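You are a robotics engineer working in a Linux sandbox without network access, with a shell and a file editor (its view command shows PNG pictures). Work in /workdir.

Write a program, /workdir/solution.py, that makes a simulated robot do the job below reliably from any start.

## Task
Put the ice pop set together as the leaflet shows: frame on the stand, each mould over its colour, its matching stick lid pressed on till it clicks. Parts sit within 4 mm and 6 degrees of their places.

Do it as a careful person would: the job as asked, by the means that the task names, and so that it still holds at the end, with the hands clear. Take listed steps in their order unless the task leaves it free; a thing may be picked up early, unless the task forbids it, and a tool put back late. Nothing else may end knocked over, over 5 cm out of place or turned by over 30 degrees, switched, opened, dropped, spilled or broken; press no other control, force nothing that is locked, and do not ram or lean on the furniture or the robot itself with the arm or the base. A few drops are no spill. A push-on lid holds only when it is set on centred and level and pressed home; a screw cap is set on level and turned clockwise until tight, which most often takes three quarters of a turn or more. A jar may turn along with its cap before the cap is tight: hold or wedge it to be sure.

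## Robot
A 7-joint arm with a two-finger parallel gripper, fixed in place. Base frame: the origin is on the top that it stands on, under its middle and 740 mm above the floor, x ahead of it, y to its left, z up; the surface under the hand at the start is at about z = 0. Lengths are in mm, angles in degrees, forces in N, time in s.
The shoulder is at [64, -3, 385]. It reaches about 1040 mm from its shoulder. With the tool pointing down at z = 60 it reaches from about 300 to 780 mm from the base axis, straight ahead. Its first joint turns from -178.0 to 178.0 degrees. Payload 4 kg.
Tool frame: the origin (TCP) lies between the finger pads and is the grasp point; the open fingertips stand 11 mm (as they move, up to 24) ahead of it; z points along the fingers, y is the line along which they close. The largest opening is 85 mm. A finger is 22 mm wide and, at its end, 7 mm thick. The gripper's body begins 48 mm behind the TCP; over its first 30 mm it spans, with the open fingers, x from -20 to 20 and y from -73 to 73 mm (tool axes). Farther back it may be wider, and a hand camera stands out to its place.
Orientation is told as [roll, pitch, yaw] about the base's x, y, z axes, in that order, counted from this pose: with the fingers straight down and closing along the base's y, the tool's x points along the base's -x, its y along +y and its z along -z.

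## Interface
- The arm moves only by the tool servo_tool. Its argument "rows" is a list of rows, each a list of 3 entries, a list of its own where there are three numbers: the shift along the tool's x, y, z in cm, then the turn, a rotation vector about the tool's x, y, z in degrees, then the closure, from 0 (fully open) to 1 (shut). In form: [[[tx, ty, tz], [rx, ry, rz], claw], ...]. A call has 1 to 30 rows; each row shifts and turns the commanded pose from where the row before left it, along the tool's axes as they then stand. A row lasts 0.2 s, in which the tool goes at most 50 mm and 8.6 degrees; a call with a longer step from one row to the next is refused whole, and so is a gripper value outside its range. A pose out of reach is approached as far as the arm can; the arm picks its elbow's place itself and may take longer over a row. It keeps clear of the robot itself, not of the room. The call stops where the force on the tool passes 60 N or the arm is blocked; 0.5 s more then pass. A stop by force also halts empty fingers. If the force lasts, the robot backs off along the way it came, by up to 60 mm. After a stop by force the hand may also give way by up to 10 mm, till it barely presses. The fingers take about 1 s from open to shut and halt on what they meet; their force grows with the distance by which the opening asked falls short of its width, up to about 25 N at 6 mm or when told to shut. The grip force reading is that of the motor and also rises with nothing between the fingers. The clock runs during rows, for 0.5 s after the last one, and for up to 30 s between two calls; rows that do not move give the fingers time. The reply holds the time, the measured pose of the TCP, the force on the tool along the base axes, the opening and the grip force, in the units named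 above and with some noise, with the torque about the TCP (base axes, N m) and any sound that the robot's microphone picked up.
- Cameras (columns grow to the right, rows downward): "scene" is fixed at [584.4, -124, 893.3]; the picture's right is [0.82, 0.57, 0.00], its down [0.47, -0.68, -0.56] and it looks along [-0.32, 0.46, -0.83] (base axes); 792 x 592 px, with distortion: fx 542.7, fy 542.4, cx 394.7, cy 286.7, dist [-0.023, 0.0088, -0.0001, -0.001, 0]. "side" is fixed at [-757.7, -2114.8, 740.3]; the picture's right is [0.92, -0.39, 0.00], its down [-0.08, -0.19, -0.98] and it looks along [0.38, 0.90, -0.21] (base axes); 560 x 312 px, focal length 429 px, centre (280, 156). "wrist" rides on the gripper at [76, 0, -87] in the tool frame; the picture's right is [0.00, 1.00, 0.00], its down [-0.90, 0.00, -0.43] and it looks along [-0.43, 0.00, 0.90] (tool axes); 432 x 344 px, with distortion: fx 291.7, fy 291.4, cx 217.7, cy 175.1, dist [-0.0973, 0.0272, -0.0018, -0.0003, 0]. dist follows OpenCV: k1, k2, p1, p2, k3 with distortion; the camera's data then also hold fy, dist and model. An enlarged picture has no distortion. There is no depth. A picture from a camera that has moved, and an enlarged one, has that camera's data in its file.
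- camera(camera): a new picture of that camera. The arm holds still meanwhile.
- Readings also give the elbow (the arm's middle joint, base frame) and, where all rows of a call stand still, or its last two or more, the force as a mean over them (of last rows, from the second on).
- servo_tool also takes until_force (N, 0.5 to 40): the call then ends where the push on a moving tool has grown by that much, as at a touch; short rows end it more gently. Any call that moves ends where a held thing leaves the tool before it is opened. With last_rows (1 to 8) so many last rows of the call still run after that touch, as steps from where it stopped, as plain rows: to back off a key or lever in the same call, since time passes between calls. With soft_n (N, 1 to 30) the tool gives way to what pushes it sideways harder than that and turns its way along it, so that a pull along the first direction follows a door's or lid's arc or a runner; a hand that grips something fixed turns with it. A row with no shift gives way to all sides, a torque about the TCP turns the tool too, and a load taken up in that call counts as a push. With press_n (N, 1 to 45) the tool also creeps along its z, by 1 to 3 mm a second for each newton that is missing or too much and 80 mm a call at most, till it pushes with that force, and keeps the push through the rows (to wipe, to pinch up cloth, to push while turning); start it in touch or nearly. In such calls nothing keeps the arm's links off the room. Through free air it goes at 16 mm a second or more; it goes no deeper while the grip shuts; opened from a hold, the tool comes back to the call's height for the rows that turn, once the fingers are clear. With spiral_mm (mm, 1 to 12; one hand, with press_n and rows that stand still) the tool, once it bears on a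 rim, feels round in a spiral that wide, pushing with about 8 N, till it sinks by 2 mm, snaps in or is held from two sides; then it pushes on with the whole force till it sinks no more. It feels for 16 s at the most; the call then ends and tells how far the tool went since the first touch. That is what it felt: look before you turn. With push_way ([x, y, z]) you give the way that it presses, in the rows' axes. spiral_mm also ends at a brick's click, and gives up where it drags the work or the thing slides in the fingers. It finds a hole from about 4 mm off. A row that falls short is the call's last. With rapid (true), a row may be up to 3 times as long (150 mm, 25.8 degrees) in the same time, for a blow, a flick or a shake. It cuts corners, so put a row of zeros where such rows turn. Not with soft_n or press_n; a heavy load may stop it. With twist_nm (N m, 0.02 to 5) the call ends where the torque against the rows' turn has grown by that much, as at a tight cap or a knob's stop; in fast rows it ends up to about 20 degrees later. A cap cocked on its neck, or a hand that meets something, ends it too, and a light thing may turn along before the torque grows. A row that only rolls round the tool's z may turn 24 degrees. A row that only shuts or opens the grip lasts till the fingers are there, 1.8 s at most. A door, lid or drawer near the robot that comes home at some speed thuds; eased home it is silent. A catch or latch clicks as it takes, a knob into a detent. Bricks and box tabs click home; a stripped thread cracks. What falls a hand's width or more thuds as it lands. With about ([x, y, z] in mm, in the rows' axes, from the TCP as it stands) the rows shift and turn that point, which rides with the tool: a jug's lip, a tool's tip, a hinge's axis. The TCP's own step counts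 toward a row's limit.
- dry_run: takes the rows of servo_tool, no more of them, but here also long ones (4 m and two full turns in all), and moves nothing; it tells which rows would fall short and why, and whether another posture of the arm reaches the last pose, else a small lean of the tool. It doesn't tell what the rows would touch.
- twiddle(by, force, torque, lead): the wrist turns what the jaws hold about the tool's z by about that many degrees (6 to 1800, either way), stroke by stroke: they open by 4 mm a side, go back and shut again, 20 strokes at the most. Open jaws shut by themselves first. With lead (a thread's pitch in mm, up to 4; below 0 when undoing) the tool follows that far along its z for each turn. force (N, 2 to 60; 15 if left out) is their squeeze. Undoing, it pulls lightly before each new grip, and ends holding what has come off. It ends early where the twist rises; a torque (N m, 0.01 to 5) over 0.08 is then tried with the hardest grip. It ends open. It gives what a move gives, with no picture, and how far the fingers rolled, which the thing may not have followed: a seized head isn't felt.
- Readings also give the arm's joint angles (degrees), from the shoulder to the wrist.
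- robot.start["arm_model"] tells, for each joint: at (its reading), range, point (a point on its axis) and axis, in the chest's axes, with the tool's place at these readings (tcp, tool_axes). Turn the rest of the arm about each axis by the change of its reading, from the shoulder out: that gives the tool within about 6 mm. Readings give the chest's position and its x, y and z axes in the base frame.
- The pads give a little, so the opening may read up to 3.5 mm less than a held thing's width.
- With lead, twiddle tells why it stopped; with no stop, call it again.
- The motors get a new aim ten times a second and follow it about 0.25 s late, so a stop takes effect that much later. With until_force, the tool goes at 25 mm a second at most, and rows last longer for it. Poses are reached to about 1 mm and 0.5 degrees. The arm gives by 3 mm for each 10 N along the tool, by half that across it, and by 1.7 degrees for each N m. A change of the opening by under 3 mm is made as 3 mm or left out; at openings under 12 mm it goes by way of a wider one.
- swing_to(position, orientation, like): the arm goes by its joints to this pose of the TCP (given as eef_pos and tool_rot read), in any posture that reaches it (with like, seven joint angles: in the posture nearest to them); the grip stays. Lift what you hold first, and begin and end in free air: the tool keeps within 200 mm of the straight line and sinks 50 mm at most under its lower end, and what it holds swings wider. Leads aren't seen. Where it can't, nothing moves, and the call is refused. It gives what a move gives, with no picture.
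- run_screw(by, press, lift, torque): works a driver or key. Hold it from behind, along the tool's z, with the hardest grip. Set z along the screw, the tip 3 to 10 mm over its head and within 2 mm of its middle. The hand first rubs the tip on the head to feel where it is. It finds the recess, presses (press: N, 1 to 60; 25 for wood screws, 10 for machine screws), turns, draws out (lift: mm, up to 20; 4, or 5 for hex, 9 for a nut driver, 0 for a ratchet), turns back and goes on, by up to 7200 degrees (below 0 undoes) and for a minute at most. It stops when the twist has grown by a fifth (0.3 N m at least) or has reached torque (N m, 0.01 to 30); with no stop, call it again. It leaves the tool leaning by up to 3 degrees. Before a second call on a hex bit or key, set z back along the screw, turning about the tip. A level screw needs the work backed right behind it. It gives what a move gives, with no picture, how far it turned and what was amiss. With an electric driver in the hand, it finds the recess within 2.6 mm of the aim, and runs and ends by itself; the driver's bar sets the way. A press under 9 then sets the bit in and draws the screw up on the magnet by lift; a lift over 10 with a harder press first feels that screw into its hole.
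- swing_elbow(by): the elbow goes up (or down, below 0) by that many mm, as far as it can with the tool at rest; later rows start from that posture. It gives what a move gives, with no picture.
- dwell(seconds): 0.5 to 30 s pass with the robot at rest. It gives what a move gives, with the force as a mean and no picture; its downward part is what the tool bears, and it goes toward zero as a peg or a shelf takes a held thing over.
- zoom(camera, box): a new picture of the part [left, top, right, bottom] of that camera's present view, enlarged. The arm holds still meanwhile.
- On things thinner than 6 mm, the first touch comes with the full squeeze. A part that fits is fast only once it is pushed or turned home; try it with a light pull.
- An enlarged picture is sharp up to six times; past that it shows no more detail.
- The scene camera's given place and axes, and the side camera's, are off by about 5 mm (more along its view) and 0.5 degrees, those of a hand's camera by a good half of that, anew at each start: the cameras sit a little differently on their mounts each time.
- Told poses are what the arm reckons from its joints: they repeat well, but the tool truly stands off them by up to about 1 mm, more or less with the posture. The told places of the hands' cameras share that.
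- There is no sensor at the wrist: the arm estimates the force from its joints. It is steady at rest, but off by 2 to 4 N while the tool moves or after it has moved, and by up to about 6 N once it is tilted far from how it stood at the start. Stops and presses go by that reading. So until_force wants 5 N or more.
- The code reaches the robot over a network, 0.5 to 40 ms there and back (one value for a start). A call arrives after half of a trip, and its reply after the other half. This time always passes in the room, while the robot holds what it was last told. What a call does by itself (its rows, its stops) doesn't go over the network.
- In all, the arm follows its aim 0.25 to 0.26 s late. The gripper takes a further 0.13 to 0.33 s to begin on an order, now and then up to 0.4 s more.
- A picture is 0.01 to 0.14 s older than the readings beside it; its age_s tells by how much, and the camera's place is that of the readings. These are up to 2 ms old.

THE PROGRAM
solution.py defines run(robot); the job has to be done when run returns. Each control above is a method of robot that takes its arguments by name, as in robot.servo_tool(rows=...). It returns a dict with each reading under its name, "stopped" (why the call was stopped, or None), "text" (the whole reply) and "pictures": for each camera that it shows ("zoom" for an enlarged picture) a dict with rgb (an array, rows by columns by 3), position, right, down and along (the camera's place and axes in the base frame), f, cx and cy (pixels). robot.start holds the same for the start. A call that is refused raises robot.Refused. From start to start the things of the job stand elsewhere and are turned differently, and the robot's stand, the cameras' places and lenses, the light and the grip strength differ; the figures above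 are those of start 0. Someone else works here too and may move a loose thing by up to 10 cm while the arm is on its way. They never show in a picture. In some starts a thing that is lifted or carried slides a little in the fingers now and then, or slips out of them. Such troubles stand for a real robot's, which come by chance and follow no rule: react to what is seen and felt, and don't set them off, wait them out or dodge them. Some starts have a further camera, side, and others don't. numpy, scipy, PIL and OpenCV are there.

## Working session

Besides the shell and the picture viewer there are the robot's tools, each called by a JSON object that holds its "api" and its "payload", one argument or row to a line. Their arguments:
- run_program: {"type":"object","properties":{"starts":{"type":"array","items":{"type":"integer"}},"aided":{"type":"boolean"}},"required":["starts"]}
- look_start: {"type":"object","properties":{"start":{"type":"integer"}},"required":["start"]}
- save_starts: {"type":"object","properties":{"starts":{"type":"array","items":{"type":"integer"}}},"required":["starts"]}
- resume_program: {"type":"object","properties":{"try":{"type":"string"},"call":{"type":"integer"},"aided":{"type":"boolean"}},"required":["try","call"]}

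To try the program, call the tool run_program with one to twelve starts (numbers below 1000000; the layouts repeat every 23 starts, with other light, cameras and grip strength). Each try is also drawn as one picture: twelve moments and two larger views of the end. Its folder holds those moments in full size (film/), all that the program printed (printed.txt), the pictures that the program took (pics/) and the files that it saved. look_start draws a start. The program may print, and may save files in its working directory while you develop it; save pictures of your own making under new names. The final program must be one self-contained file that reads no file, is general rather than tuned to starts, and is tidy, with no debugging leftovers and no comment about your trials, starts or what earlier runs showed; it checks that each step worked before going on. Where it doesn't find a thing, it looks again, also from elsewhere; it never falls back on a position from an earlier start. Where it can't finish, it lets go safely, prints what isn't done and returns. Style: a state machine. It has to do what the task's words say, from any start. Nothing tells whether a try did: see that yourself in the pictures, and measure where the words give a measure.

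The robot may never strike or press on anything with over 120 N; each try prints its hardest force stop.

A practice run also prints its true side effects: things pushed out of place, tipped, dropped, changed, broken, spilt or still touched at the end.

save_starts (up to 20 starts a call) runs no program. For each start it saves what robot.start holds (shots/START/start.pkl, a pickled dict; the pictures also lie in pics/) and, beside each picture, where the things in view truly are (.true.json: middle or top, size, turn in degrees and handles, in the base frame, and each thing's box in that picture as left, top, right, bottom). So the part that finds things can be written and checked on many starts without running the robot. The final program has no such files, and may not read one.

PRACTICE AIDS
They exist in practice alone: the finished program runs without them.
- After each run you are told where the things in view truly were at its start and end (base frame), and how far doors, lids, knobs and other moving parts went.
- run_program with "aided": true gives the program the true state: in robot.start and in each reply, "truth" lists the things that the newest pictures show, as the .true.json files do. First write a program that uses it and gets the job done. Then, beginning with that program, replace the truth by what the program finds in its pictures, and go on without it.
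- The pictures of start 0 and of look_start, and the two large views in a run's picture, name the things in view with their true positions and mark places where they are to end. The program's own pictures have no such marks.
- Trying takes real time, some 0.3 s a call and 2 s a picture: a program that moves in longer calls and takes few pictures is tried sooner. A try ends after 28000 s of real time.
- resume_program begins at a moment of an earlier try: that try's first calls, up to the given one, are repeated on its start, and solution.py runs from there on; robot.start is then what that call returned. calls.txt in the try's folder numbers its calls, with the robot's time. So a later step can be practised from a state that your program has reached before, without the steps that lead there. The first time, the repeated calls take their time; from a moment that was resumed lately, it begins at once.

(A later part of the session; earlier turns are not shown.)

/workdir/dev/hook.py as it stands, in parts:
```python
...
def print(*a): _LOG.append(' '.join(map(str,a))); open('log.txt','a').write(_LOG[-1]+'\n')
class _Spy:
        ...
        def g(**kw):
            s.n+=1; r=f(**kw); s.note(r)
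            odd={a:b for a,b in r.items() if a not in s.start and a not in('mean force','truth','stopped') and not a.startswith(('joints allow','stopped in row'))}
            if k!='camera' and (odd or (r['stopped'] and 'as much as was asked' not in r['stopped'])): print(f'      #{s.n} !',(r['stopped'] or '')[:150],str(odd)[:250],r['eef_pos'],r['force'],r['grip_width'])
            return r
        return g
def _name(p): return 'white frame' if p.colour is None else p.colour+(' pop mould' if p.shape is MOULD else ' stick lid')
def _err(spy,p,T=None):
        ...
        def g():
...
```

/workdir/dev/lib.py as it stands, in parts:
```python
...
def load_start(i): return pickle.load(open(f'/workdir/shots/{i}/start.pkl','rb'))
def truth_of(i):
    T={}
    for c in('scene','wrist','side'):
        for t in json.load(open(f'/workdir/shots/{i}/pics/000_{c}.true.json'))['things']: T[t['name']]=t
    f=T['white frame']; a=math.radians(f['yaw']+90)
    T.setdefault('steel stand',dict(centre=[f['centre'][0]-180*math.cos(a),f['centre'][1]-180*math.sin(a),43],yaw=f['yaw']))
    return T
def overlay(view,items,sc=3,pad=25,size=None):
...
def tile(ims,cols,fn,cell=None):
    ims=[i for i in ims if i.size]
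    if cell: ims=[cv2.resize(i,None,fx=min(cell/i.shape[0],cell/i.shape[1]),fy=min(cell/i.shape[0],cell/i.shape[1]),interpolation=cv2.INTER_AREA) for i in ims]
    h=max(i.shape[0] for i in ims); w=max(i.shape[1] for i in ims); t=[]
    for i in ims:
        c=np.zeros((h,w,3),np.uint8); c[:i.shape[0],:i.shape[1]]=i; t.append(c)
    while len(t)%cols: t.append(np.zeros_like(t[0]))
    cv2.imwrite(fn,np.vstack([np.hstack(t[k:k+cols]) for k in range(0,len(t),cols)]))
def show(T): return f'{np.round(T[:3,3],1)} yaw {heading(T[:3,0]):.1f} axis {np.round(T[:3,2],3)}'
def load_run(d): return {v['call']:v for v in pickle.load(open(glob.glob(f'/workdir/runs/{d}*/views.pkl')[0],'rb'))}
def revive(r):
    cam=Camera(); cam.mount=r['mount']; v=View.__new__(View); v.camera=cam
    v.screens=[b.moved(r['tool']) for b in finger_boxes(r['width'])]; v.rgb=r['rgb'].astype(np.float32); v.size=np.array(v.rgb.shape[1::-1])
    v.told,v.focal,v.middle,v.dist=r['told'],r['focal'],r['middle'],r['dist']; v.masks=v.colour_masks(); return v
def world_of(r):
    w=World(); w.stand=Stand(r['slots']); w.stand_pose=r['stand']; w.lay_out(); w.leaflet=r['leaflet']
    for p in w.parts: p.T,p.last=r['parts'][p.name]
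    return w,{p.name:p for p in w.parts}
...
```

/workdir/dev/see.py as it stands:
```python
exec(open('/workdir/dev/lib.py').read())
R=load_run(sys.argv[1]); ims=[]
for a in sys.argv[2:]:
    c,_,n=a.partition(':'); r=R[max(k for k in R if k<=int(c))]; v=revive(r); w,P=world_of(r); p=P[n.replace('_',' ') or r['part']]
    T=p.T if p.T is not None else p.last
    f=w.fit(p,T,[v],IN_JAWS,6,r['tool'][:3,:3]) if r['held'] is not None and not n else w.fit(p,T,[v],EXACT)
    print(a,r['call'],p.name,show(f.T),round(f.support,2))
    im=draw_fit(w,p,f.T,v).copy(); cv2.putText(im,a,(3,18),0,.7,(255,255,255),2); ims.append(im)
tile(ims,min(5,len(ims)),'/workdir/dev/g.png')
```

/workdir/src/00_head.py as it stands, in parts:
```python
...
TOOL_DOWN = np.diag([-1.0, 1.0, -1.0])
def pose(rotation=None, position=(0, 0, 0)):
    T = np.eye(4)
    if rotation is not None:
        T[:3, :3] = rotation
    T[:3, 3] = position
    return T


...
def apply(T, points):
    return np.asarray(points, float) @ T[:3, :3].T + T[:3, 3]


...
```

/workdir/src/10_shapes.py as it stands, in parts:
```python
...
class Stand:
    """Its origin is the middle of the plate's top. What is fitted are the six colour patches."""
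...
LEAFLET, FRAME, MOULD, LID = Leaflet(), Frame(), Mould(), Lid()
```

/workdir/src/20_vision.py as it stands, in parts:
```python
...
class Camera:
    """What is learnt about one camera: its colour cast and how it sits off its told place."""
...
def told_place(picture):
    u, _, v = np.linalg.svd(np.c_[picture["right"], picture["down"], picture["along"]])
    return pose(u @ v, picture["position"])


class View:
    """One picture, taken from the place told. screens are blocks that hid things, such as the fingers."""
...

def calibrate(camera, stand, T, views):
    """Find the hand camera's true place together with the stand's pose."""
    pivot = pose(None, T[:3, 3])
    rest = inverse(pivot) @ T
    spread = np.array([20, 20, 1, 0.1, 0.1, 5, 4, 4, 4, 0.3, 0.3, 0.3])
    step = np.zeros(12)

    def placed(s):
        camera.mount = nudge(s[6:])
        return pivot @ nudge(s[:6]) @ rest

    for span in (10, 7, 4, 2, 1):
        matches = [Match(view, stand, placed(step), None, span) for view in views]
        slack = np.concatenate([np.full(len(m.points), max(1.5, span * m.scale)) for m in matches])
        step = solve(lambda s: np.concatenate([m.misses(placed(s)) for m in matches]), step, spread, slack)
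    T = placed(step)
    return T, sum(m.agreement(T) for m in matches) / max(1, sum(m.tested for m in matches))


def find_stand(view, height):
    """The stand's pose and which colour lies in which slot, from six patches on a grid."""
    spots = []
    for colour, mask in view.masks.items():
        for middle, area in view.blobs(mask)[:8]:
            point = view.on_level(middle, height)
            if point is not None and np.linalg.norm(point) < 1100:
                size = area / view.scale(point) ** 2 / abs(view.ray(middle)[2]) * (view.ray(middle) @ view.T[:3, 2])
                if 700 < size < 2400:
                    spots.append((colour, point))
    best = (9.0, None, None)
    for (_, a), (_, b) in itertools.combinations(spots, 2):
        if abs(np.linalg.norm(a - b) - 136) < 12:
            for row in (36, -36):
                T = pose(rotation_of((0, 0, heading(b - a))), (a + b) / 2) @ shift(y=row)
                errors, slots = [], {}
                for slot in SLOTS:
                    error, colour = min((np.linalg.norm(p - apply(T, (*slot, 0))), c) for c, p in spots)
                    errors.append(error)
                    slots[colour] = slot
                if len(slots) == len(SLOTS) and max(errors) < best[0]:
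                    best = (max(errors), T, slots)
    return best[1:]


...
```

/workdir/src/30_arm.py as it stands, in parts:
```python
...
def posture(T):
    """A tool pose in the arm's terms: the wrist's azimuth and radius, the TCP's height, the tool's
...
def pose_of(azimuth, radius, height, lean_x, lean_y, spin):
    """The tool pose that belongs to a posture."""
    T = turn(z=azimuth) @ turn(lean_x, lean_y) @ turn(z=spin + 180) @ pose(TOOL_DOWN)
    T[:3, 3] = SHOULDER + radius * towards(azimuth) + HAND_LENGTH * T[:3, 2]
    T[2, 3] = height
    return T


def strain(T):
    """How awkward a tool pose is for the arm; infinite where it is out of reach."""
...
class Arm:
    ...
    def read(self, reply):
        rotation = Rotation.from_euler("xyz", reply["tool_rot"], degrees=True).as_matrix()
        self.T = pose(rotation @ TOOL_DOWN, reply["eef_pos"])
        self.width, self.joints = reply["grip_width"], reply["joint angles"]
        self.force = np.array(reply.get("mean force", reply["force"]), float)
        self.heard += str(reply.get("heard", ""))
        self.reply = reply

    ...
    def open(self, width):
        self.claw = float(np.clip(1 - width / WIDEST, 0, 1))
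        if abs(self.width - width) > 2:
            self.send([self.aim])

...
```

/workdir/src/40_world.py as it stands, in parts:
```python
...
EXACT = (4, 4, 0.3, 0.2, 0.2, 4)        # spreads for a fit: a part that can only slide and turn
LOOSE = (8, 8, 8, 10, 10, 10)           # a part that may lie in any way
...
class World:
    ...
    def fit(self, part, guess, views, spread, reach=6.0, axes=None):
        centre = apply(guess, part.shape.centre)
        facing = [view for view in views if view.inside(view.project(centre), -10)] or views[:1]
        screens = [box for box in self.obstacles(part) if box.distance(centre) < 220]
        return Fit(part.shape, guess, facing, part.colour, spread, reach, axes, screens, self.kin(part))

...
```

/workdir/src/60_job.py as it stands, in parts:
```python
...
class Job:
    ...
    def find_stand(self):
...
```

```bash
cd /workdir; grep -h calibrate runs/010*/log.txt runs/009*/printed.txt | cut -c1-170; sed -n 1,50p runs/010_start21/log.txt | cut -c1-190
```

```text
#8 11s cpu0 calibrate stand [275.2 220.4  22.2   0.    0.  -89.8] mount [ 1.4 -1.   1.   0.2 -0.  -0.1] true [275.0, 220.0, 43.0]
#8 10s cpu0 calibrate stand [275.2 320.1  21.6   0.    0.  -89.9] mount [-1.1 -2.   6.3 -0.1 -0.3 -0. ] true [275.0, 320.0, 43.0]
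#8 10s cpu0 calibrate stand [224.6 270.   22.2  -0.    0.  -89.8] mount [-0.7  1.1 -3.2 -0.2 -0.2 -0. ] true [225.0, 270.0, 43.0]
#8 10s cpu0 calibrate stand [224.9 270.2  21.8  -0.    0.  -90.1] mount [-0.5  0.3 -1.6  0.1 -0.2 -0.1] true [225.0, 270.0, 43.0]
#8 10s cpu0 calibrate stand [225.2 269.7  21.8   0.    0.  -89.8] mount [-1.8 -1.9 -0.1  0.2  0.2 -0. ] true [225.0, 270.0, 43.0]
#8 10s cpu0 calibrate stand [274.9 220.1  22.    0.    0.  -90. ] mount [-2.1  0.2  4.8  0.1 -0.1 -0. ] true [275.0, 220.0, 43.0]
#8 10s cpu0 calibrate stand [224.5 369.8  21.9  -0.    0.  -90. ] mount [ 2.3 -1.5 -4.1 -0.   0.1  0.1] true [225.0, 370.0, 43.0]
#8 10s cpu0 calibrate stand [274.6 270.   22.5   0.    0.  -89.8] mount [ 1.9  1.3 -5.5  0.   0.   0.1] true [275.0, 270.0, 43.0]
#8 11s cpu0 calibrate stand [274.4 320.4  21.    0.    0.  -90. ] mount [ 1.   1.2 -0.2  0.3 -0.1  0. ] true [275.0, 320.0, 43.0]
#8 10s cpu0 calibrate stand [274.8 219.6  23.1  -0.    0.  -90. ] mount [ 0.9 -4.1  1.4  0.1 -0.1  0.1] true [275.0, 220.0, 43.0]
#8 10s cpu0 calibrate stand [275.7 369.8  20.3   0.   -0.  -90.3] mount [ 0.2 -2.1  2.8  0.   0.2 -0.1] true [275.0, 370.0, 43.0]
#8 10s cpu0 calibrate stand [274.7 320.3  21.4  -0.    0.  -90.1] mount [-2.8  3.  -0.9 -0.1 -0.3  0.1] true [275.0, 320.0, 43.0]
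#9 17s cpu0 calibrate stand [ 492.1  173.    21.8    0.    -0.  -135. ] mount [-1.5 -0.3 -4.3  0.2  0.3 -0.1] true [491.0, 173.0, 43.0]
#8 11s cpu0 calibrate stand [274.3 220.2  22.4  -0.   -0.  -90.3] mount [-1.8  0.1  1.5 -0.3 -0.2 -0. ] true [275.0, 220.0, 43.0]
#12 18s cpu0 calibrate stand [275.5 319.8  21.6   0.    0.  -90. ] mount [-0.9  1.  -4.  -0.1 -0.1  0. ] true [275.0, 320.0, 43.0]
#8 10s cpu0 calibrate stand [274.6 270.   22.5   0.    0.  -89.8] mount [ 1.9  1.3 -5.5  0.   0.   0.1] true [275.0, 270.0, 43.0]
#24 32s cpu25 survey leaflet [202.5 -27.9   0.    0.   -0.   -1.2]
      frame [454.7 269.6  34.3] y90.2 t0.0 ERR [-0.3 -0.4  0.3] 0.2 tilt 0
      yellow mould [378.2 546.2  56.7] y-162.6 t0.0 ERR [ 0.2 -0.8 -0.3] 0.4 tilt 0
      orange mould [243.5 618.8  56.6] y-179.2 t0.0 ERR [ 0.5 -1.2 -0.4] -0.2 tilt 0
      red mould [444.9 747.7  11.3] y-167.5 t89.0 ERR [-0.1 -0.3  0.3] 0.5 tilt 89
      purple mould [249.6 525.5  56.7] y169.8 t0.0 ERR [ 0.6 -1.5 -0.3] -0.2 tilt 0
      blue mould [305.1 431.3  57.1] y17.4 t0.1 ERR [ 0.1 -1.7  0.1] -1.6 tilt 0
      green mould [354.6 678.3  56.4] y-13.7 t0.0 ERR [ 0.6 -0.7 -0.6] 0.3 tilt 0
      yellow lid [370.2  34.9  66. ] y89.8 t0.0 ERR [ 0.2 -0.1  0. ] -0.2 tilt 0
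      orange lid [445.2  34.5  66. ] y90.0 t0.0 ERR [ 0.2 -0.5  0. ] 0.0 tilt 0
      red lid [295.2 -50.2  66. ] y90.1 t0.0 ERR [ 0.2 -0.2 -0. ] 0.1 tilt 0
      purple lid [370.2 -50.   66. ] y90.0 t0.0 ERR [0.2 0.  0. ] -0.0 tilt 0
      blue lid [295.1  34.8  66. ] y89.9 t0.0 ERR [ 0.1 -0.2  0. ] -0.1 tilt 0
      green lid [445.1 -49.8  66. ] y90.2 t0.0 ERR [ 0.1  0.2 -0. ] 0.2 tilt 0
#24 32s cpu0 plan frame w12 lean0 open34 c4 final True [275. 270.  67.]
#27 61s cpu0 approach [454.9 270.   34.4] y90.2 t0.1 ERR [-0.1 -0.   0.4] 0.2 tilt 0 0.98/0.57
#31 66s cpu0 take w12.0 bias [ 0.1  0.1  0.2 -0.  -0.   0. ] 0.97/0.37
#36 70s cpu0 carry slid [ 0.1  0.  -0.1  0.  -0.1 -0. ] [274.6 269.8  95.3] y90.4 t0.1 ERR [ 0.6 -0.2  0.3] 0.4 tilt 0 0.83/0.37
#37 71s cpu0 lower left [ 0.3  0.6 -0.2] F [ 0.7 -0.6 -0.2]
#40 74s cpu0 check [275.4 270.3  72.6] y90.0 t0.0 ERR [ 0.4 -0.7  0.6] -0.0 tilt 0 0.96/0.49
#40 74s cpu0 plan yellow mould w24 lean0 open46 c4 final True [311. 202.  23.]
#44 79s cpu0 approach [377.5 546.7  56.6] y-162.7 t0.0 ERR [-0.5 -0.3 -0.4] 0.3 tilt 0 0.89/1.00
#48 83s cpu0 take w23.6 bias [-0.8  0.1  1.3  0.   0.5  0. ] 0.87/0.57
#53 89s cpu0 carry slid [-0.1 -0.   0.  -0.  -0.3 -0. ] [310.6 202.1 120.4] y-90.0 t0.3 ERR [-0.4 -0.9 -0.6] 0.0 tilt 0 0.94/0.57 0.96/0.47
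      #55 ! stopped in row 2: it sank and bears again, or is held from two sides; the commanded pose is now the measured one {'the tool went since the first touch': [0.0, -2.4, -43.8]} [310.
#55 96s cpu0 lower left [ 0.1 -2.2 -0.8] F [ 0.81 -0.68  3.92]
#58 98s cpu0 check [310.8 200.5  64.9] y-89.7 t0.0 ERR [-0.2 -0.5 -0.1] 0.3 tilt 0 0.88/1.00
#58 98s cpu0 plan orange mould w24 lean0 open46 c5 final True [311. 271.  23.]
#61 104s cpu0 approach [242.6 619.5  56.4] y-179.1 t0.1 ERR [-0.4 -0.5 -0.6] -0.1 tilt 0 0.86/1.00
#65 108s cpu0 take w23.6 bias [-0.9  0.1  1.9  0.   1.   0. ] 0.89/0.57
#70 114s cpu0 carry slid [ 0.3 -0.  -0.6 -0.  -0.4 -0. ] [309.5 269.7 121.2] y-89.7 t0.4 ERR [-0.5 -1.3  0.2] 0.3 tilt 0 0.90/0.57 0.97/0.48
      #72 ! stopped in row 2: it sank and bears again, or is held from two sides; the commanded pose is now the measured one {'the tool went since the first touch': [-0.1, -2.5, -43.8]} [311
#72 122s cpu0 lower left [-0.1 -2.3 -0.5] F [ 0.96 -0.62  4.1 ]
#75 124s cpu0 check [311.  268.6  64.9] y-89.8 t0.0 ERR [-0.  -0.4 -0.1] 0.2 tilt 0 0.89/1.00
#75 124s cpu2 plan red mould w44 lean145 open66 c110 final False [424. 348.  25.]
#78 132s cpu0 approach [445.2 747.5  11.3] y-167.7 t89.0 ERR [ 0.2 -0.5  0.3] 0.3 tilt 89 0.96/0.56
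#82 137s cpu0 take w43.6 bias [-0.7  0.1  2.   0.  -1.1  0. ] 0.94/0.28
#86 144s cpu1 carry slid [-0.2 -0.1 -0.1 -0.1  0.7  0. ] [423.5 391.3  80.9] y-180.0 t88.2 ERR [ 0.5 -0.7 -0.1] 0.0 tilt 89 0.97/0.28 0.57/0.30
#87 147s cpu0 lower left [0.8 1.2 0.2] F [ 2.4 -0.1  0. ]
#90 149s cpu0 check [425.1 390.6  25.2] y179.9 t89.0 ERR [ 0.1 -0.4  0.2] -0.1 tilt 89 0.96/0.56
#90 149s cpu1 plan red mould w44 lean60 open66 c84 final False [424. 390.  14.]
#94 156s cpu0 approach [424.8 389.4  25. ] y-179.8 t89.2 ERR [-0.2 -1.6  0. ] 0.2 tilt 89 0.85/1.00
#98 160s cpu0 take w43.6 bias [-0.5  0.   0.2 -0.  -0.8  0. ] 0.92/0.58
#102 167s cpu1 carry slid [-0.1  0.1 -0.   0.  -0.6  0. ] [423.8 390.  111.2] y120.4 t0.6 ERR [ 0.8 -1.  -1.8] 0.4 tilt 0 0.94/0.85 0.15/0.82
#103 171s cpu0 lower left [ 1.  -0.4 -1.2] F [ 2.3 -0.2 -0.1]
#106 173s cpu0 check [425.1 390.3  56.4] y120.8 t0.0 ERR [ 0.1 -0.7 -0.6] -0.2 tilt 0 0.84/1.00
#106 173s cpu0 plan red mould w24 lean0 open46 c4 final True [311. 338.  23.]
#110 180s cpu0 approach [424.8 390.5  56.3] y121.0 t0.0 ERR [-0.2 -0.5 -0.7] 0.0 tilt 0 0.85/1.00
#114 184s cpu0 take w23.6 bias [-1.2  0.   1.7  0.   1.3  0. ] 0.81/0.56
```

View /workdir/shots/13/pics/000_scene.png

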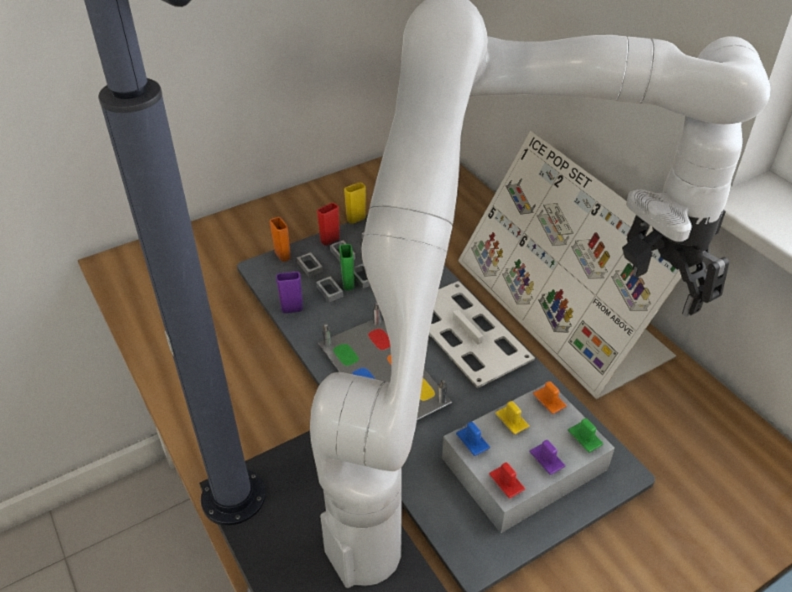

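```bash
cd /workdir; cat > /tmp/a.py <<'E'
exec(open('/workdir/dev/lib.py').read())
np.set_printoptions(suppress=True,linewidth=200)
for i in range(23):
    s=load_start(i); T=pose(Rotation.from_euler("xyz", s["tool_rot"], degrees=True).as_matrix()@TOOL_DOWN,s['eef_pos'])
    f=[find_stand(View(s['pictures'][c],Camera(),told_place(s['pictures'][c])),22)[0] is not None for c in('wrist','scene')]
    print(i,s['eef_pos'],s['tool_rot'],s['joint angles'],np.round(posture(T)),round(strain(T),1),f,np.round(s['pictures']['scene']['position']))
print([ (j['range']) for j in s['arm_model']['joints']] if 'joints' in s['arm_model'] else s['arm_model'])
for h in(300,330,360,400):print(h,[round(strain(pose_of(35,r,h,0,0,0)),1) for r in(300,370,450,520)],[round(strain(pose_of(35,r,h,0,-20,0)),1) for r in(300,370,450,520)])
E
python /tmp/a.py; python - <<'E'
import json;print(open('/workdir/runs/010_start13/log.txt').read()[:900])
E
```

```text
0 [283.9, 361.8, 349.0] [0.0, 0.0, 0.1] [54.8, 19.1, -4.4, 94.2, 1.6, 66.7, 120.4] [ 58. 425. 349.   0.  -0. 122.] 9.0 [True, True] [ 584. -124.  893.]
1 [460.0, 9.9, 338.7] [0.0, -0.1, 0.0] [-45.8, 36.4, -75.9, 98.6, 36.6, 74.7, 142.0] [  1. 400. 339.  -0.  -0. 179.] inf [False, True] [-92. 665. 912.]
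2 [223.3, 462.8, 266.6] [0.0, 0.0, 0.1] [65.2, 32.5, -8.0, 89.4, 5.0, 58.4, 105.4] [ 71. 491. 267.   0.  -0. 110.] 5.1 [True, True] [-155.  820.  892.]
3 [157.1, 479.5, 332.1] [0.0, 0.0, 0.1] [73.6, 28.2, -7.5, 83.4, 3.9, 68.6, 98.4] [ 79. 489. 332.   0.  -0. 102.] 2.5 [True, True] [ 747. -699.  872.]
4 [540.7, 57.4, 356.8] [0.0, -0.1, 0.1] [-23.5, 35.5, -53.0, 80.7, 28.4, 77.6, 149.8] [  7. 484. 357.  -0.  -0. 173.] inf [False, True] [ 242. -362.  721.]
5 [264.5, 483.4, 275.3] [-0.1, 0.0, 0.0] [63.6, 35.9, -5.7, 81.1, 3.7, 63.3, 110.1] [ 67. 525. 275.  -0.   0. 113.] 6.1 [False, True] [  64. -445.  698.]
6 [479.1, -86.1, 324.6] [-0.1, 0.0, 0.0] [24.2, 26.2, 52.2, 98.0, -22.3, 66.8, -145.9] [ -12.  428.  325.   -0.   -0. -168.] inf [False, True] [  11. -488. 1106.]
7 [383.1, 207.9, 276.8] [0.1, 0.1, -0.5] [14.1, 21.3, -24.2, 108.7, 10.7, 52.3, 136.1] [ 33. 384. 277.   0.   0. 147.] inf [False, True] [-147.  854.  855.]
8 [214.2, 498.8, 276.4] [-0.1, 0.0, 0.0] [69.5, 35.4, -5.3, 81.7, 3.4, 63.1, 104.6] [ 73. 523. 276.  -0.   0. 107.] 4.3 [False, True] [  61. -395.  742.]
9 [539.0, 69.6, 262.2] [0.0, -0.1, 0.0] [-23.0, 43.3, -54.4, 90.2, 37.6, 66.3, 140.4] [  8. 483. 262.  -0.  -0. 172.] inf [False, False] [-198. -641. 1391.]
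10 [306.1, 411.5, 305.2] [0.0, 0.0, 0.0] [53.2, 28.6, -8.8, 88.3, 4.7, 63.4, 117.0] [ 59. 479. 305.   0.  -0. 121.] 8.7 [True, True] [ 403. -314.  755.]
11 [193.8, 430.8, 294.0] [0.0, 0.0, 0.1] [67.7, 25.8, -7.0, 95.2, 3.5, 59.2, 104.3] [ 73. 451. 294.   0.  -0. 107.] 4.4 [True, True] [ 361. -315.  820.]
12 [216.7, 361.1, 271.5] [0.0, 0.0, 0.0] [60.7, 21.1, -7.4, 107.9, 3.4, 51.2, 110.3] [ 67. 394. 272.   0.  -0. 113.] 6.3 [True, True] [ 343. -305.  831.]
13 [543.2, 11.2, 335.2] [-0.1, 0.1, 0.2] [43.1, 48.0, 83.5, 86.1, -47.6, 87.8, -140.1] [  1. 484. 335.  -0.   0. 179.] inf [False, False] [-172. -463. 1059.]
14 [299.1, 401.7, 261.7] [0.1, -0.1, 0.0] [52.6, 30.3, -9.7, 94.7, 6.0, 55.4, 115.6] [ 59. 467. 262.  -0.  -0. 121.] 8.6 [True, True] [ 786. -126.  738.]
15 [471.9, 275.3, 364.7] [0.0, 0.0, 0.0] [23.8, 28.4, -15.9, 77.9, 7.8, 74.8, 140.0] [ 34. 495. 365.   0.  -0. 146.] inf [False, True] [ 334. -274.  770.]
16 [212.4, 454.5, 289.8] [-0.1, -0.1, 0.1] [67.3, 29.5, -6.2, 89.8, 3.6, 61.0, 105.7] [ 72. 480. 290.  -0.   0. 109.] 4.7 [True, True] [  69. -386.  624.]
17 [248.8, 356.3, 362.5] [0.0, 0.0, 0.1] [58.4, 15.6, -4.5, 96.5, 1.3, 67.9, 116.9] [ 62. 403. 362.   0.  -0. 118.] 7.8 [True, True] [ 579. -158.  933.]
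18 [288.8, 379.3, 337.0] [0.0, 0.0, 0.0] [55.0, 22.0, -5.2, 92.3, 2.2, 65.8, 119.3] [ 59. 443. 337.   0.  -0. 121.] 8.8 [True, True] [ 259. -738.  881.]
19 [494.8, 184.0, 349.9] [0.0, 0.0, 0.0] [-3.0, 30.7, -41.7, 84.1, 20.8, 73.1, 139.2] [ 23. 472. 350.   0.  -0. 157.] inf [False, True] [ 133. -461.  680.]
20 [86.2, 537.1, 261.0] [0.1, 0.0, 0.1] [89.5, 37.9, 4.2, 79.9, -3.0, 62.3, 95.3] [ 87. 537. 261.   0.  -0.  93.] 1.9 [False, True] [ 486. -381.  664.]
21 [491.2, 226.6, 288.5] [0.0, 0.0, 0.1] [9.7, 33.4, -28.7, 87.7, 17.2, 63.3, 137.9] [ 28. 487. 288.   0.  -0. 152.] inf [False, True] [ 236. -411.  718.]
22 [379.1, 389.6, 307.7] [0.1, 0.0, 0.0] [43.4, 31.6, -11.5, 82.9, 6.5, 66.0, 124.1] [ 51. 503. 308.   0.  -0. 129.] 11.4 [False, True] [ 518. -689. 1388.]
{'at': [43.43, 31.64, -11.46, 82.88, 6.53, 66.04, 124.13], 'range': [[-175.0, 175.0], [-126.0, 126.0], [-175.0, 175.0], [2.0, 145.0], [-175.0, 175.0], [-117.0, 117.0], [-175.0, 175.0]], 'point': [[60.0, 0.0, -128.3], [63.7, -3.9, 0.0], [148.2, 67.3, 179.2], [223.3, 147.0, 358.9], [325.1, 308.6, 275.3], [379.3, 388.9, 232.4], [379.3, 389.3, 65.0]], 'axis': [[0.0, 0.0, 1.0], [-0.6875, 0.7262, 0.0], [-0.3809, -0.3606, -0.8514], [-0.7967, 0.5954, 0.1042], [-0.5129, -0.7572, 0.4045], [-0.8279, 0.561, 0.0002], [-0.0008, -0.0016, 1.0]], 'slides': [False, False, False, False, False, False, False], 'tcp': [379.4, 389.5, -77.1], 'tool_axes': [[-1.0, -0.0001, -0.0008], [-0.0001, 1.0, 0.0016], [0.0008, 0.0016, -1.0]]}
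300 [np.float64(0.0), np.float64(0.0), np.float64(0.0), np.float64(0.0)] [np.float64(0.0), np.float64(0.0), np.float64(0.0), np.float64(0.0)]
330 [np.float64(0.0), np.float64(0.0), np.float64(0.0), np.float64(0.0)] [np.float64(0.0), np.float64(0.0), np.float64(0.0), np.float64(0.0)]
360 [np.float64(0.0), np.float64(0.0), np.float64(0.0), np.float64(0.0)] [np.float64(0.0), np.float64(0.0), np.float64(0.0), np.float64(0.0)]
400 [np.float64(0.0), np.float64(0.0), np.float64(0.0), np.float64(0.0)] [np.float64(0.0), np.float64(0.0), np.float64(0.0), np.float64(0.0)]
      #2 !  {'out of reach, approached as far as the arm can': 'row 7 (row 7: joint 6, 7 at its end (1 is at the shoulder); short by 14.0 mm and 7.0 degrees)'} [500.3, 86.3, 399.0] [0.4, -0.4, 1.2] 85.2
find_stand: the arm did not get to its pose
      #4 !  {'out of reach, approached as far as the arm can': 'row 1 (row 1: joint 6, 7 at its end (1 is at the shoulder); short by 14.0 mm and 7.0 degrees)'} [498.7, 85.6, 399.8] [0.8, 0.8, 1.2] 85.2
find_stand: the arm did not get to its pose
      #6 !  {'out of reach, approached as far as the arm can': 'row 1 (row 1: joint 6, 7 at its end (1 is at the shoulder); short by 14.0 mm and 7.0 degrees)'} [498.1, 86.4, 399.8] [-0.3, 0.0, 0.7] 85.2
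find_stand: the arm did not get to its pose
      #8 !  {'out of reach, approached as far as the arm can': 'row 1 (row 1: joint 6, 7 at its end (1 is at the shoulder); short by 14.0 mm and 7.0 degrees)'} 
```

```bash
cd /workdir; cat > dev/t5.py <<'E'
exec(open('/workdir/dev/lib.py').read())
np.set_printoptions(suppress=True,linewidth=200)
R=load_run(sys.argv[1]); ims=[]
for c in sorted(R)[:4]:
    r=R[c]; v=revive(r); r2=R[sorted(R)[5]]; v.camera.mount=r2['mount']; st=Stand(r2['slots'])
    ims.append(overlay(v,[(st,r2['stand'])],3,20))
tile(ims,2,'/workdir/dev/g.png')
E
python dev/t5.py 010_start7; sed -n 1,24p runs/010_start7/log.txt | cut -c1-190
```

```text
#8 10s cpu0 calibrate stand [275.7 369.8  20.3   0.   -0.  -90.3] mount [ 0.2 -2.1  2.8  0.   0.2 -0.1] true [275.0, 370.0, 43.0]
#24 28s cpu22 survey leaflet [218.8  23.1   0.    0.   -0.   -0.5]
      frame [456.6 370.   33.5] y89.7 t0.0 ERR [ 1.6 -0.  -0.5] -0.3 tilt 0
      yellow mould [468.5 758.8  54.6] y21.5 t2.4 ERR [ 2.5 -1.2 -2.4] -0.5 tilt 0
      orange mould [262.1 691.1  56.2] y59.4 t0.0 ERR [ 3.1  1.1 -0.8] -0.6 tilt 0
      red mould [371.9 605.6  56.5] y90.1 t0.0 ERR [ 1.9  0.6 -0.5] 0.1 tilt 0
      purple mould [207.5 540.9  56.5] y132.5 t0.0 ERR [ 2.5  1.9 -0.5] 2.5 tilt 0
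      blue mould [501.4 681.2  55.9] y33.2 t3.8 ERR [-0.6  0.2 -1.1] -0.8 tilt 0
      green mould [347.6 774.6  56.3] y-16.3 t0.0 ERR [ 2.6  0.6 -0.7] -1.3 tilt 0
      yellow lid [369.5 135.4  63. ] y89.7 t1.9 ERR [-0.5  0.4 -3. ] -0.3 tilt 0
      orange lid [445.6 135.2  65.8] y90.8 t0.0 ERR [ 0.6  0.2 -0.2] 0.8 tilt 0
      red lid [293.9  50.   61.9] y90.0 t0.0 ERR [-1.1  0.  -4.1] 0.0 tilt 0
      purple lid [368.7  50.4  63.1] y88.4 t2.3 ERR [-1.3  0.4 -2.9] -1.6 tilt 0
      blue lid [293.9 136.3  62.6] y89.2 t2.9 ERR [-1.1  1.3 -3.4] -0.8 tilt 0
      green lid [446.1  50.8  65.9] y89.8 t0.0 ERR [ 1.1  0.8 -0.1] -0.2 tilt 0
#24 28s cpu0 plan frame w12 lean0 open34 c3 final True [276. 370.  64.]
#27 55s cpu0 approach [456.1 369.   32.9] y89.7 t0.0 ERR [ 1.1 -1.  -1.1] -0.3 tilt 0 0.95/0.59
#31 59s cpu0 take w12.0 bias [-0.2 -0.1  0.9  0.1 -0.  -0.2] 0.96/0.35
#36 64s cpu0 carry slid [ 0.1  0.  -0.1  0.  -0.   0. ] [276.2 369.5  94.3] y89.9 t0.3 ERR [ 1.2 -0.5 -0.7] -0.1 tilt 1 0.84/0.35
#37 66s cpu0 lower left [ 0.3 -0.   1.1] F [0.5 1.  2.2]
#40 69s cpu0 check [275.8 370.   70.4] y89.7 t0.1 ERR [ 0.8 -1.  -1.6] -0.3 tilt 0 0.95/0.50
#40 69s cpu1 plan yellow mould w24 lean50 open46 c58 final False [426. 489.  14.]
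#44 76s cpu0 approach [467.3 759.   54.5] y21.3 t2.4 ERR [ 1.3 -1.  -2.5] -0.7 tilt 0 0.93/1.00
#48 81s cpu0 take w23.6 bias [ 0.1 -0.1  0.6 -0.  -0.6 -0. ] 0.79/0.70
```

View /workdir/dev/g.png

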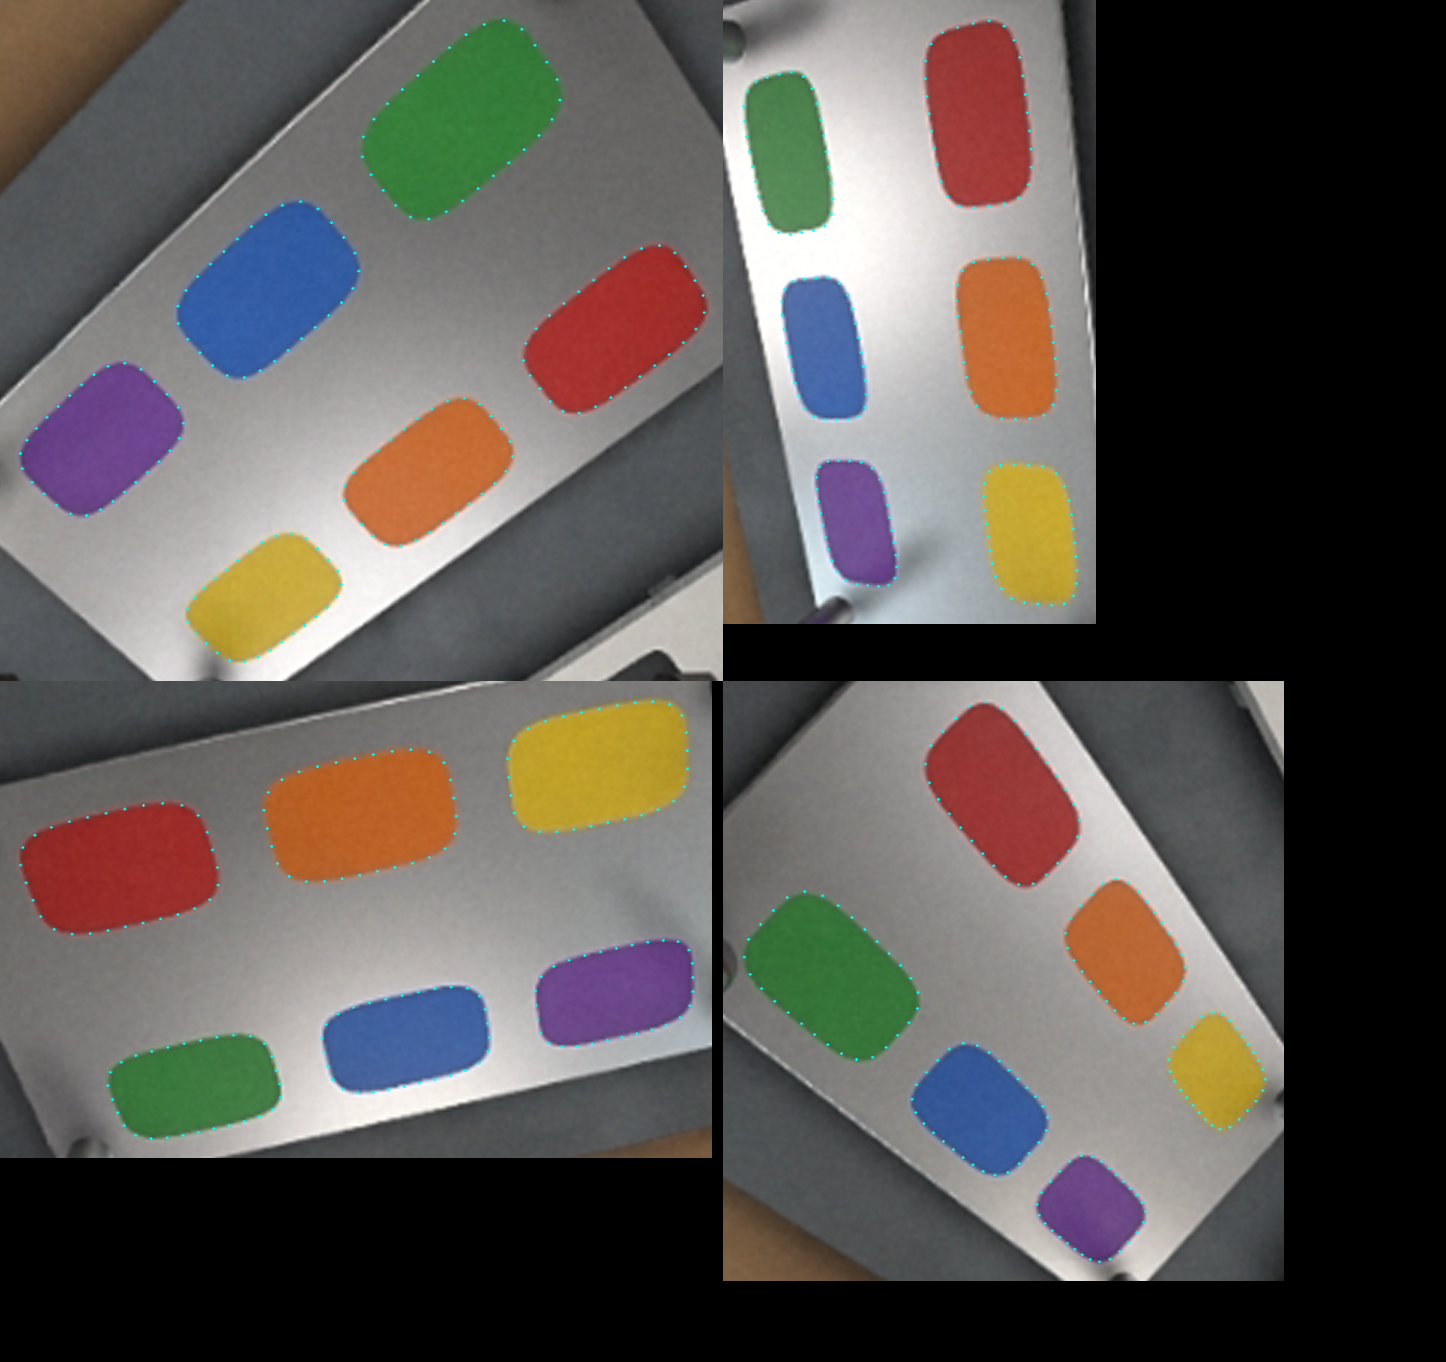

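```bash
cd /workdir; cat > dev/t6.py <<'E'
exec(open('/workdir/dev/lib.py').read())
np.set_printoptions(suppress=True,linewidth=200,precision=2)
import inspect,os
src=open('/workdir/src/20_vision.py').read(); a=src.index('def calibrate'); b=src.index('def find_stand')
def nm(p): return 'white frame' if p.colour is None else p.colour+(' pop mould' if p.shape is MOULD else ' stick lid')
def err(r,p,T):
    c=apply(T,{FRAME:(0,0,6),MOULD:(0,0,42.5),LID:(0,0,-14)}[p.shape]); t=r['truth'].get(nm(p))
    return c-t['centre'] if t else None
res={}
for d in sorted(glob.glob('/workdir/runs/010*')):
    if d.endswith('13'): continue
    R=load_run(os.path.basename(d)+'/../'+os.path.basename(d)); K=sorted(R); V={k:revive(R[k]) for k in K}
    for zs in (1,.5,.25):
        exec(src[a:b].replace('[20, 20, 1,',f'[20, 20, {zs},'))
        cam=Camera()
        for v in V.values(): v.camera=cam
        r2=R[K[5]]; T0=r2['stand'].copy(); T0[2,3]=22
        T,s=calibrate(cam,Stand(r2['slots']),T0,[V[k] for k in K[:4]])
        E={'loose':[],'near':[]}
        r=R[K[12]]; w,P=world_of(r)
        for p in w.parts:
            f=w.fit(p,p.T,[V[k] for k in K[4:12]],LOOSE,4); e=err(next(R[k] for k in K[4:12]+K if nm(p) in R[k]['truth']),p,f.T); E['loose'].append(e)
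        for k,k2 in zip(K[12:],K[13:]):
            r=R[k]
            if r['held'] is None and R[k2]['held'] is not None:
                w,P=world_of(r); p=P[r['part']]; G=p.T.copy(); e=err(r,p,G); G[2,3]-=e[2]+(.5 if p.shape is MOULD and G[2,2]>.9 else 0)
                f=w.fit(p,G,[V[k]],EXACT); E['near'].append(err(r,p,f.T))
        for n in E: res.setdefault((zs,n),[]).extend(E[n])
        print(os.path.basename(d),zs,np.round(T[2,3],1),np.round(cam.mount[:3,3],1),{n:(np.mean(E[n],0).round(1).tolist()) for n in E})
for k,v in res.items(): print(k,np.mean(v,0),np.sqrt(np.mean(np.square(v),0)))
E
python dev/t6.py
```

```text
Traceback (most recent call last):
  File "/workdir/dev/t6.py", line 17, in <module>
    r2=R[K[5]]; T0=r2['stand'].copy(); T0[2,3]=22
         ~^^^
IndexError: list index out of range
```

```bash
cd /workdir; sed -i "s#R=load_run(os.path.basename(d)+'/../'+os.path.basename(d))#R=load_run(os.path.basename(d))#" dev/t6.py; sed -i "s#glob.glob(f'/workdir/runs/{d}\*/views.pkl')\[0\]#f'/workdir/runs/{d}/views.pkl'#" dev/lib.py; python dev/t6.py
```

```text
010_start1 1 22.2 [ 1.4 -1.   1. ] {'loose': [0.4, -0.3, -0.8], 'near': [0.0, 0.0, -0.3]}
010_start1 0.5 22.2 [ 1.4 -1.   1.1] {'loose': [0.4, -0.3, -0.8], 'near': [0.0, 0.0, -0.3]}
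010_start1 0.25 22.1 [ 1.4 -1.1  1.1] {'loose': [0.5, -0.3, -0.8], 'near': [0.0, 0.0, -0.3]}
010_start10 1 21.6 [-1.1 -2.   6.4] {'loose': [0.4, 0.0, -0.2], 'near': [0.2, -0.2, -0.3]}
010_start10 0.5 21.7 [-1.1 -1.9  6.3] {'loose': [0.4, 0.1, -0.2], 'near': [0.2, -0.3, -0.3]}
010_start10 0.25 21.8 [-1.  -1.8  6.2] {'loose': [0.4, 0.0, -0.2], 'near': [0.2, -0.3, -0.3]}
010_start11 1 22.2 [-0.7  1.1 -3.2] {'loose': [-0.6, -0.2, -0.1], 'near': [-0.5, 0.0, -0.3]}
010_start11 0.5 22.2 [-0.7  1.  -3.2] {'loose': [-0.6, -0.2, -0.2], 'near': [-0.5, 0.0, -0.3]}
010_start11 0.25 22.1 [-0.7  1.  -3.1] {'loose': [-0.6, -0.2, -0.2], 'near': [-0.5, 0.1, -0.4]}
010_start12 1 21.8 [-0.5  0.3 -1.6] {'loose': [-0.0, -0.4, 0.1], 'near': [-0.0, -0.3, -0.4]}
010_start12 0.5 21.8 [-0.5  0.3 -1.7] {'loose': [-0.1, -0.4, 0.1], 'near': [-0.0, -0.3, -0.4]}
010_start12 0.25 21.9 [-0.5  0.4 -1.7] {'loose': [-0.0, -0.4, 0.1], 'near': [-0.0, -0.4, -0.4]}
010_start18 1 21.8 [-1.8 -1.9 -0.2] {'loose': [0.0, -0.3, -0.7], 'near': [0.2, -0.3, -0.4]}
010_start18 0.5 21.8 [-1.8 -1.9 -0.2] {'loose': [0.1, -0.2, -0.7], 'near': [0.2, -0.3, -0.4]}
010_start18 0.25 21.9 [-1.7 -1.8 -0.3] {'loose': [0.1, -0.2, -0.6], 'near': [0.2, -0.3, -0.4]}
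010_start19 1 22.0 [-2.1  0.2  4.8] {'loose': [0.1, 0.1, -0.1], 'near': [0.1, 0.1, -0.4]}
010_start19 0.5 22.0 [-2.1  0.2  4.8] {'loose': [0.1, 0.1, -0.1], 'near': [0.1, 0.1, -0.4]}
010_start19 0.25 22.0 [-2.1  0.1  4.8] {'loose': [0.1, 0.1, -0.1], 'near': [0.1, 0.1, -0.4]}
010_start2 1 21.9 [ 2.3 -1.5 -4.2] {'loose': [-1.0, -0.0, -0.3], 'near': [-0.4, -0.2, -0.4]}
010_start2 0.5 21.9 [ 2.3 -1.4 -4.2] {'loose': [-1.0, -0.0, -0.3], 'near': [-0.4, -0.2, -0.4]}
010_start2 0.25 21.9 [ 2.4 -1.4 -4.2] {'loose': [-1.0, -0.0, -0.3], 'near': [-0.4, -0.2, -0.4]}
010_start21 1 22.5 [ 1.9  1.3 -5.5] {'loose': [0.1, -0.6, 0.4], 'near': [-0.3, -0.4, -0.3]}
010_start21 0.5 22.5 [ 1.8  1.3 -5.4] {'loose': [0.1, -0.6, 0.4], 'near': [-0.3, -0.3, -0.3]}
010_start21 0.25 22.3 [ 1.8  1.1 -5.3] {'loose': [0.2, -0.6, 0.3], 'near': [-0.3, -0.3, -0.3]}
010_start4 1 21.0 [ 1.   1.2 -0.2] {'loose': [-0.0, 0.7, -1.0], 'near': [-0.3, 0.3, -0.4]}
010_start4 0.5 21.2 [ 1.   1.3 -0.4] {'loose': [-0.0, 0.7, -1.0], 'near': [-0.3, 0.3, -0.4]}
010_start4 0.25 21.5 [ 1.1  1.5 -0.6] {'loose': [-0.1, 0.7, -0.8], 'near': [-0.3, 0.1, -0.4]}
010_start5 1 23.0 [ 0.9 -4.1  1.4] {'loose': [-1.0, -0.5, 0.7], 'near': [-0.3, -0.2, -0.3]}
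010_start5 0.5 22.9 [ 0.8 -4.2  1.6] {'loose': [-1.0, -0.5, 0.7], 'near': [-0.2, -0.2, -0.3]}
010_start5 0.25 22.5 [ 0.7 -4.5  1.9] {'loose': [-0.9, -0.6, 0.6], 'near': [-0.2, -0.2, -0.4]}
010_start7 1 20.3 [ 0.2 -2.1  2.9] {'loose': [0.8, 0.4, -2.5], 'near': [-0.1, -0.5, -0.5]}
010_start7 0.5 20.6 [ 0.4 -1.9  2.6] {'loose': [0.7, 0.5, -2.4], 'near': [-0.2, -0.6, -0.5]}
010_start7 0.25 21.2 [ 0.7 -1.4  2.1] {'loose': [0.6, 0.5, -2.3], 'near': [-0.2, -0.9, -0.4]}
(1, 'loose') [-0.06 -0.09 -0.4 ] [1.03 0.86 1.13]
(1, 'near') [-0.12 -0.15 -0.37] [0.62 0.67 0.45]
(0.5, 'loose') [-0.07 -0.08 -0.39] [1.02 0.87 1.12]
(0.5, 'near') [-0.13 -0.17 -0.37] [0.62 0.66 0.45]
(0.25, 'loose') [-0.07 -0.09 -0.39] [1.03 0.88 1.08]
(0.25, 'near') [-0.11 -0.21 -0.37] [0.61 0.68 0.44]
```

```bash
cd /workdir; for k in approach check; do grep -H " $k " runs/010*/log.txt | awk '{split($NF,a,"/"); print a[1],$1,$4,$NF}' | sort | head -8; done; python dev/see.py 010_start7 109 152 126 134 160
```

```text
0.62 runs/010_start7/log.txt:#152 approach 0.62/1.00
0.63 runs/010_start18/log.txt:#93 approach 0.63/1.00
0.63 runs/010_start7/log.txt:#109 approach 0.63/1.00
0.65 runs/010_start7/log.txt:#126 approach 0.65/1.00
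0.69 runs/010_start12/log.txt:#92 approach 0.69/1.00
0.75 runs/010_start4/log.txt:#93 approach 0.75/1.00
0.77 runs/010_start10/log.txt:#95 approach 0.77/1.00
0.77 runs/010_start7/log.txt:#61 approach 0.77/1.00
0.72 runs/010_start10/log.txt:#206 check 0.72/1.00
0.76 runs/010_start1/log.txt:#188 check 0.76/1.00
0.77 runs/010_start5/log.txt:#138 check 0.77/1.00
0.78 runs/010_start1/log.txt:#155 check 0.78/1.00
0.78 runs/010_start18/log.txt:#157 check 0.78/1.00
0.79 runs/010_start19/log.txt:#155 check 0.79/0.85
0.79 runs/010_start2/log.txt:#268 check 0.79/0.82
0.79 runs/010_start21/log.txt:#172 check 0.79/1.00
109 109 purple mould [205.1 538.1  13.8] yaw 129.9 axis [ 0.    -0.001  1.   ] 0.64
152 152 green mould [345.5 773.6  13.7] yaw -15.2 axis [-0.001 -0.001  1.   ] 0.61
126 126 blue mould [497.1 679.8  13.4] yaw 33.3 axis [0.066 0.002 0.998] 0.65
134 134 blue mould [239.7 373.5  72.4] yaw 89.8 axis [ 0.    -0.018  1.   ] 0.94
160 160 green mould [241.9 438.2  70.8] yaw -90.3 axis [-0.036 -0.003  0.999] 0.97
```

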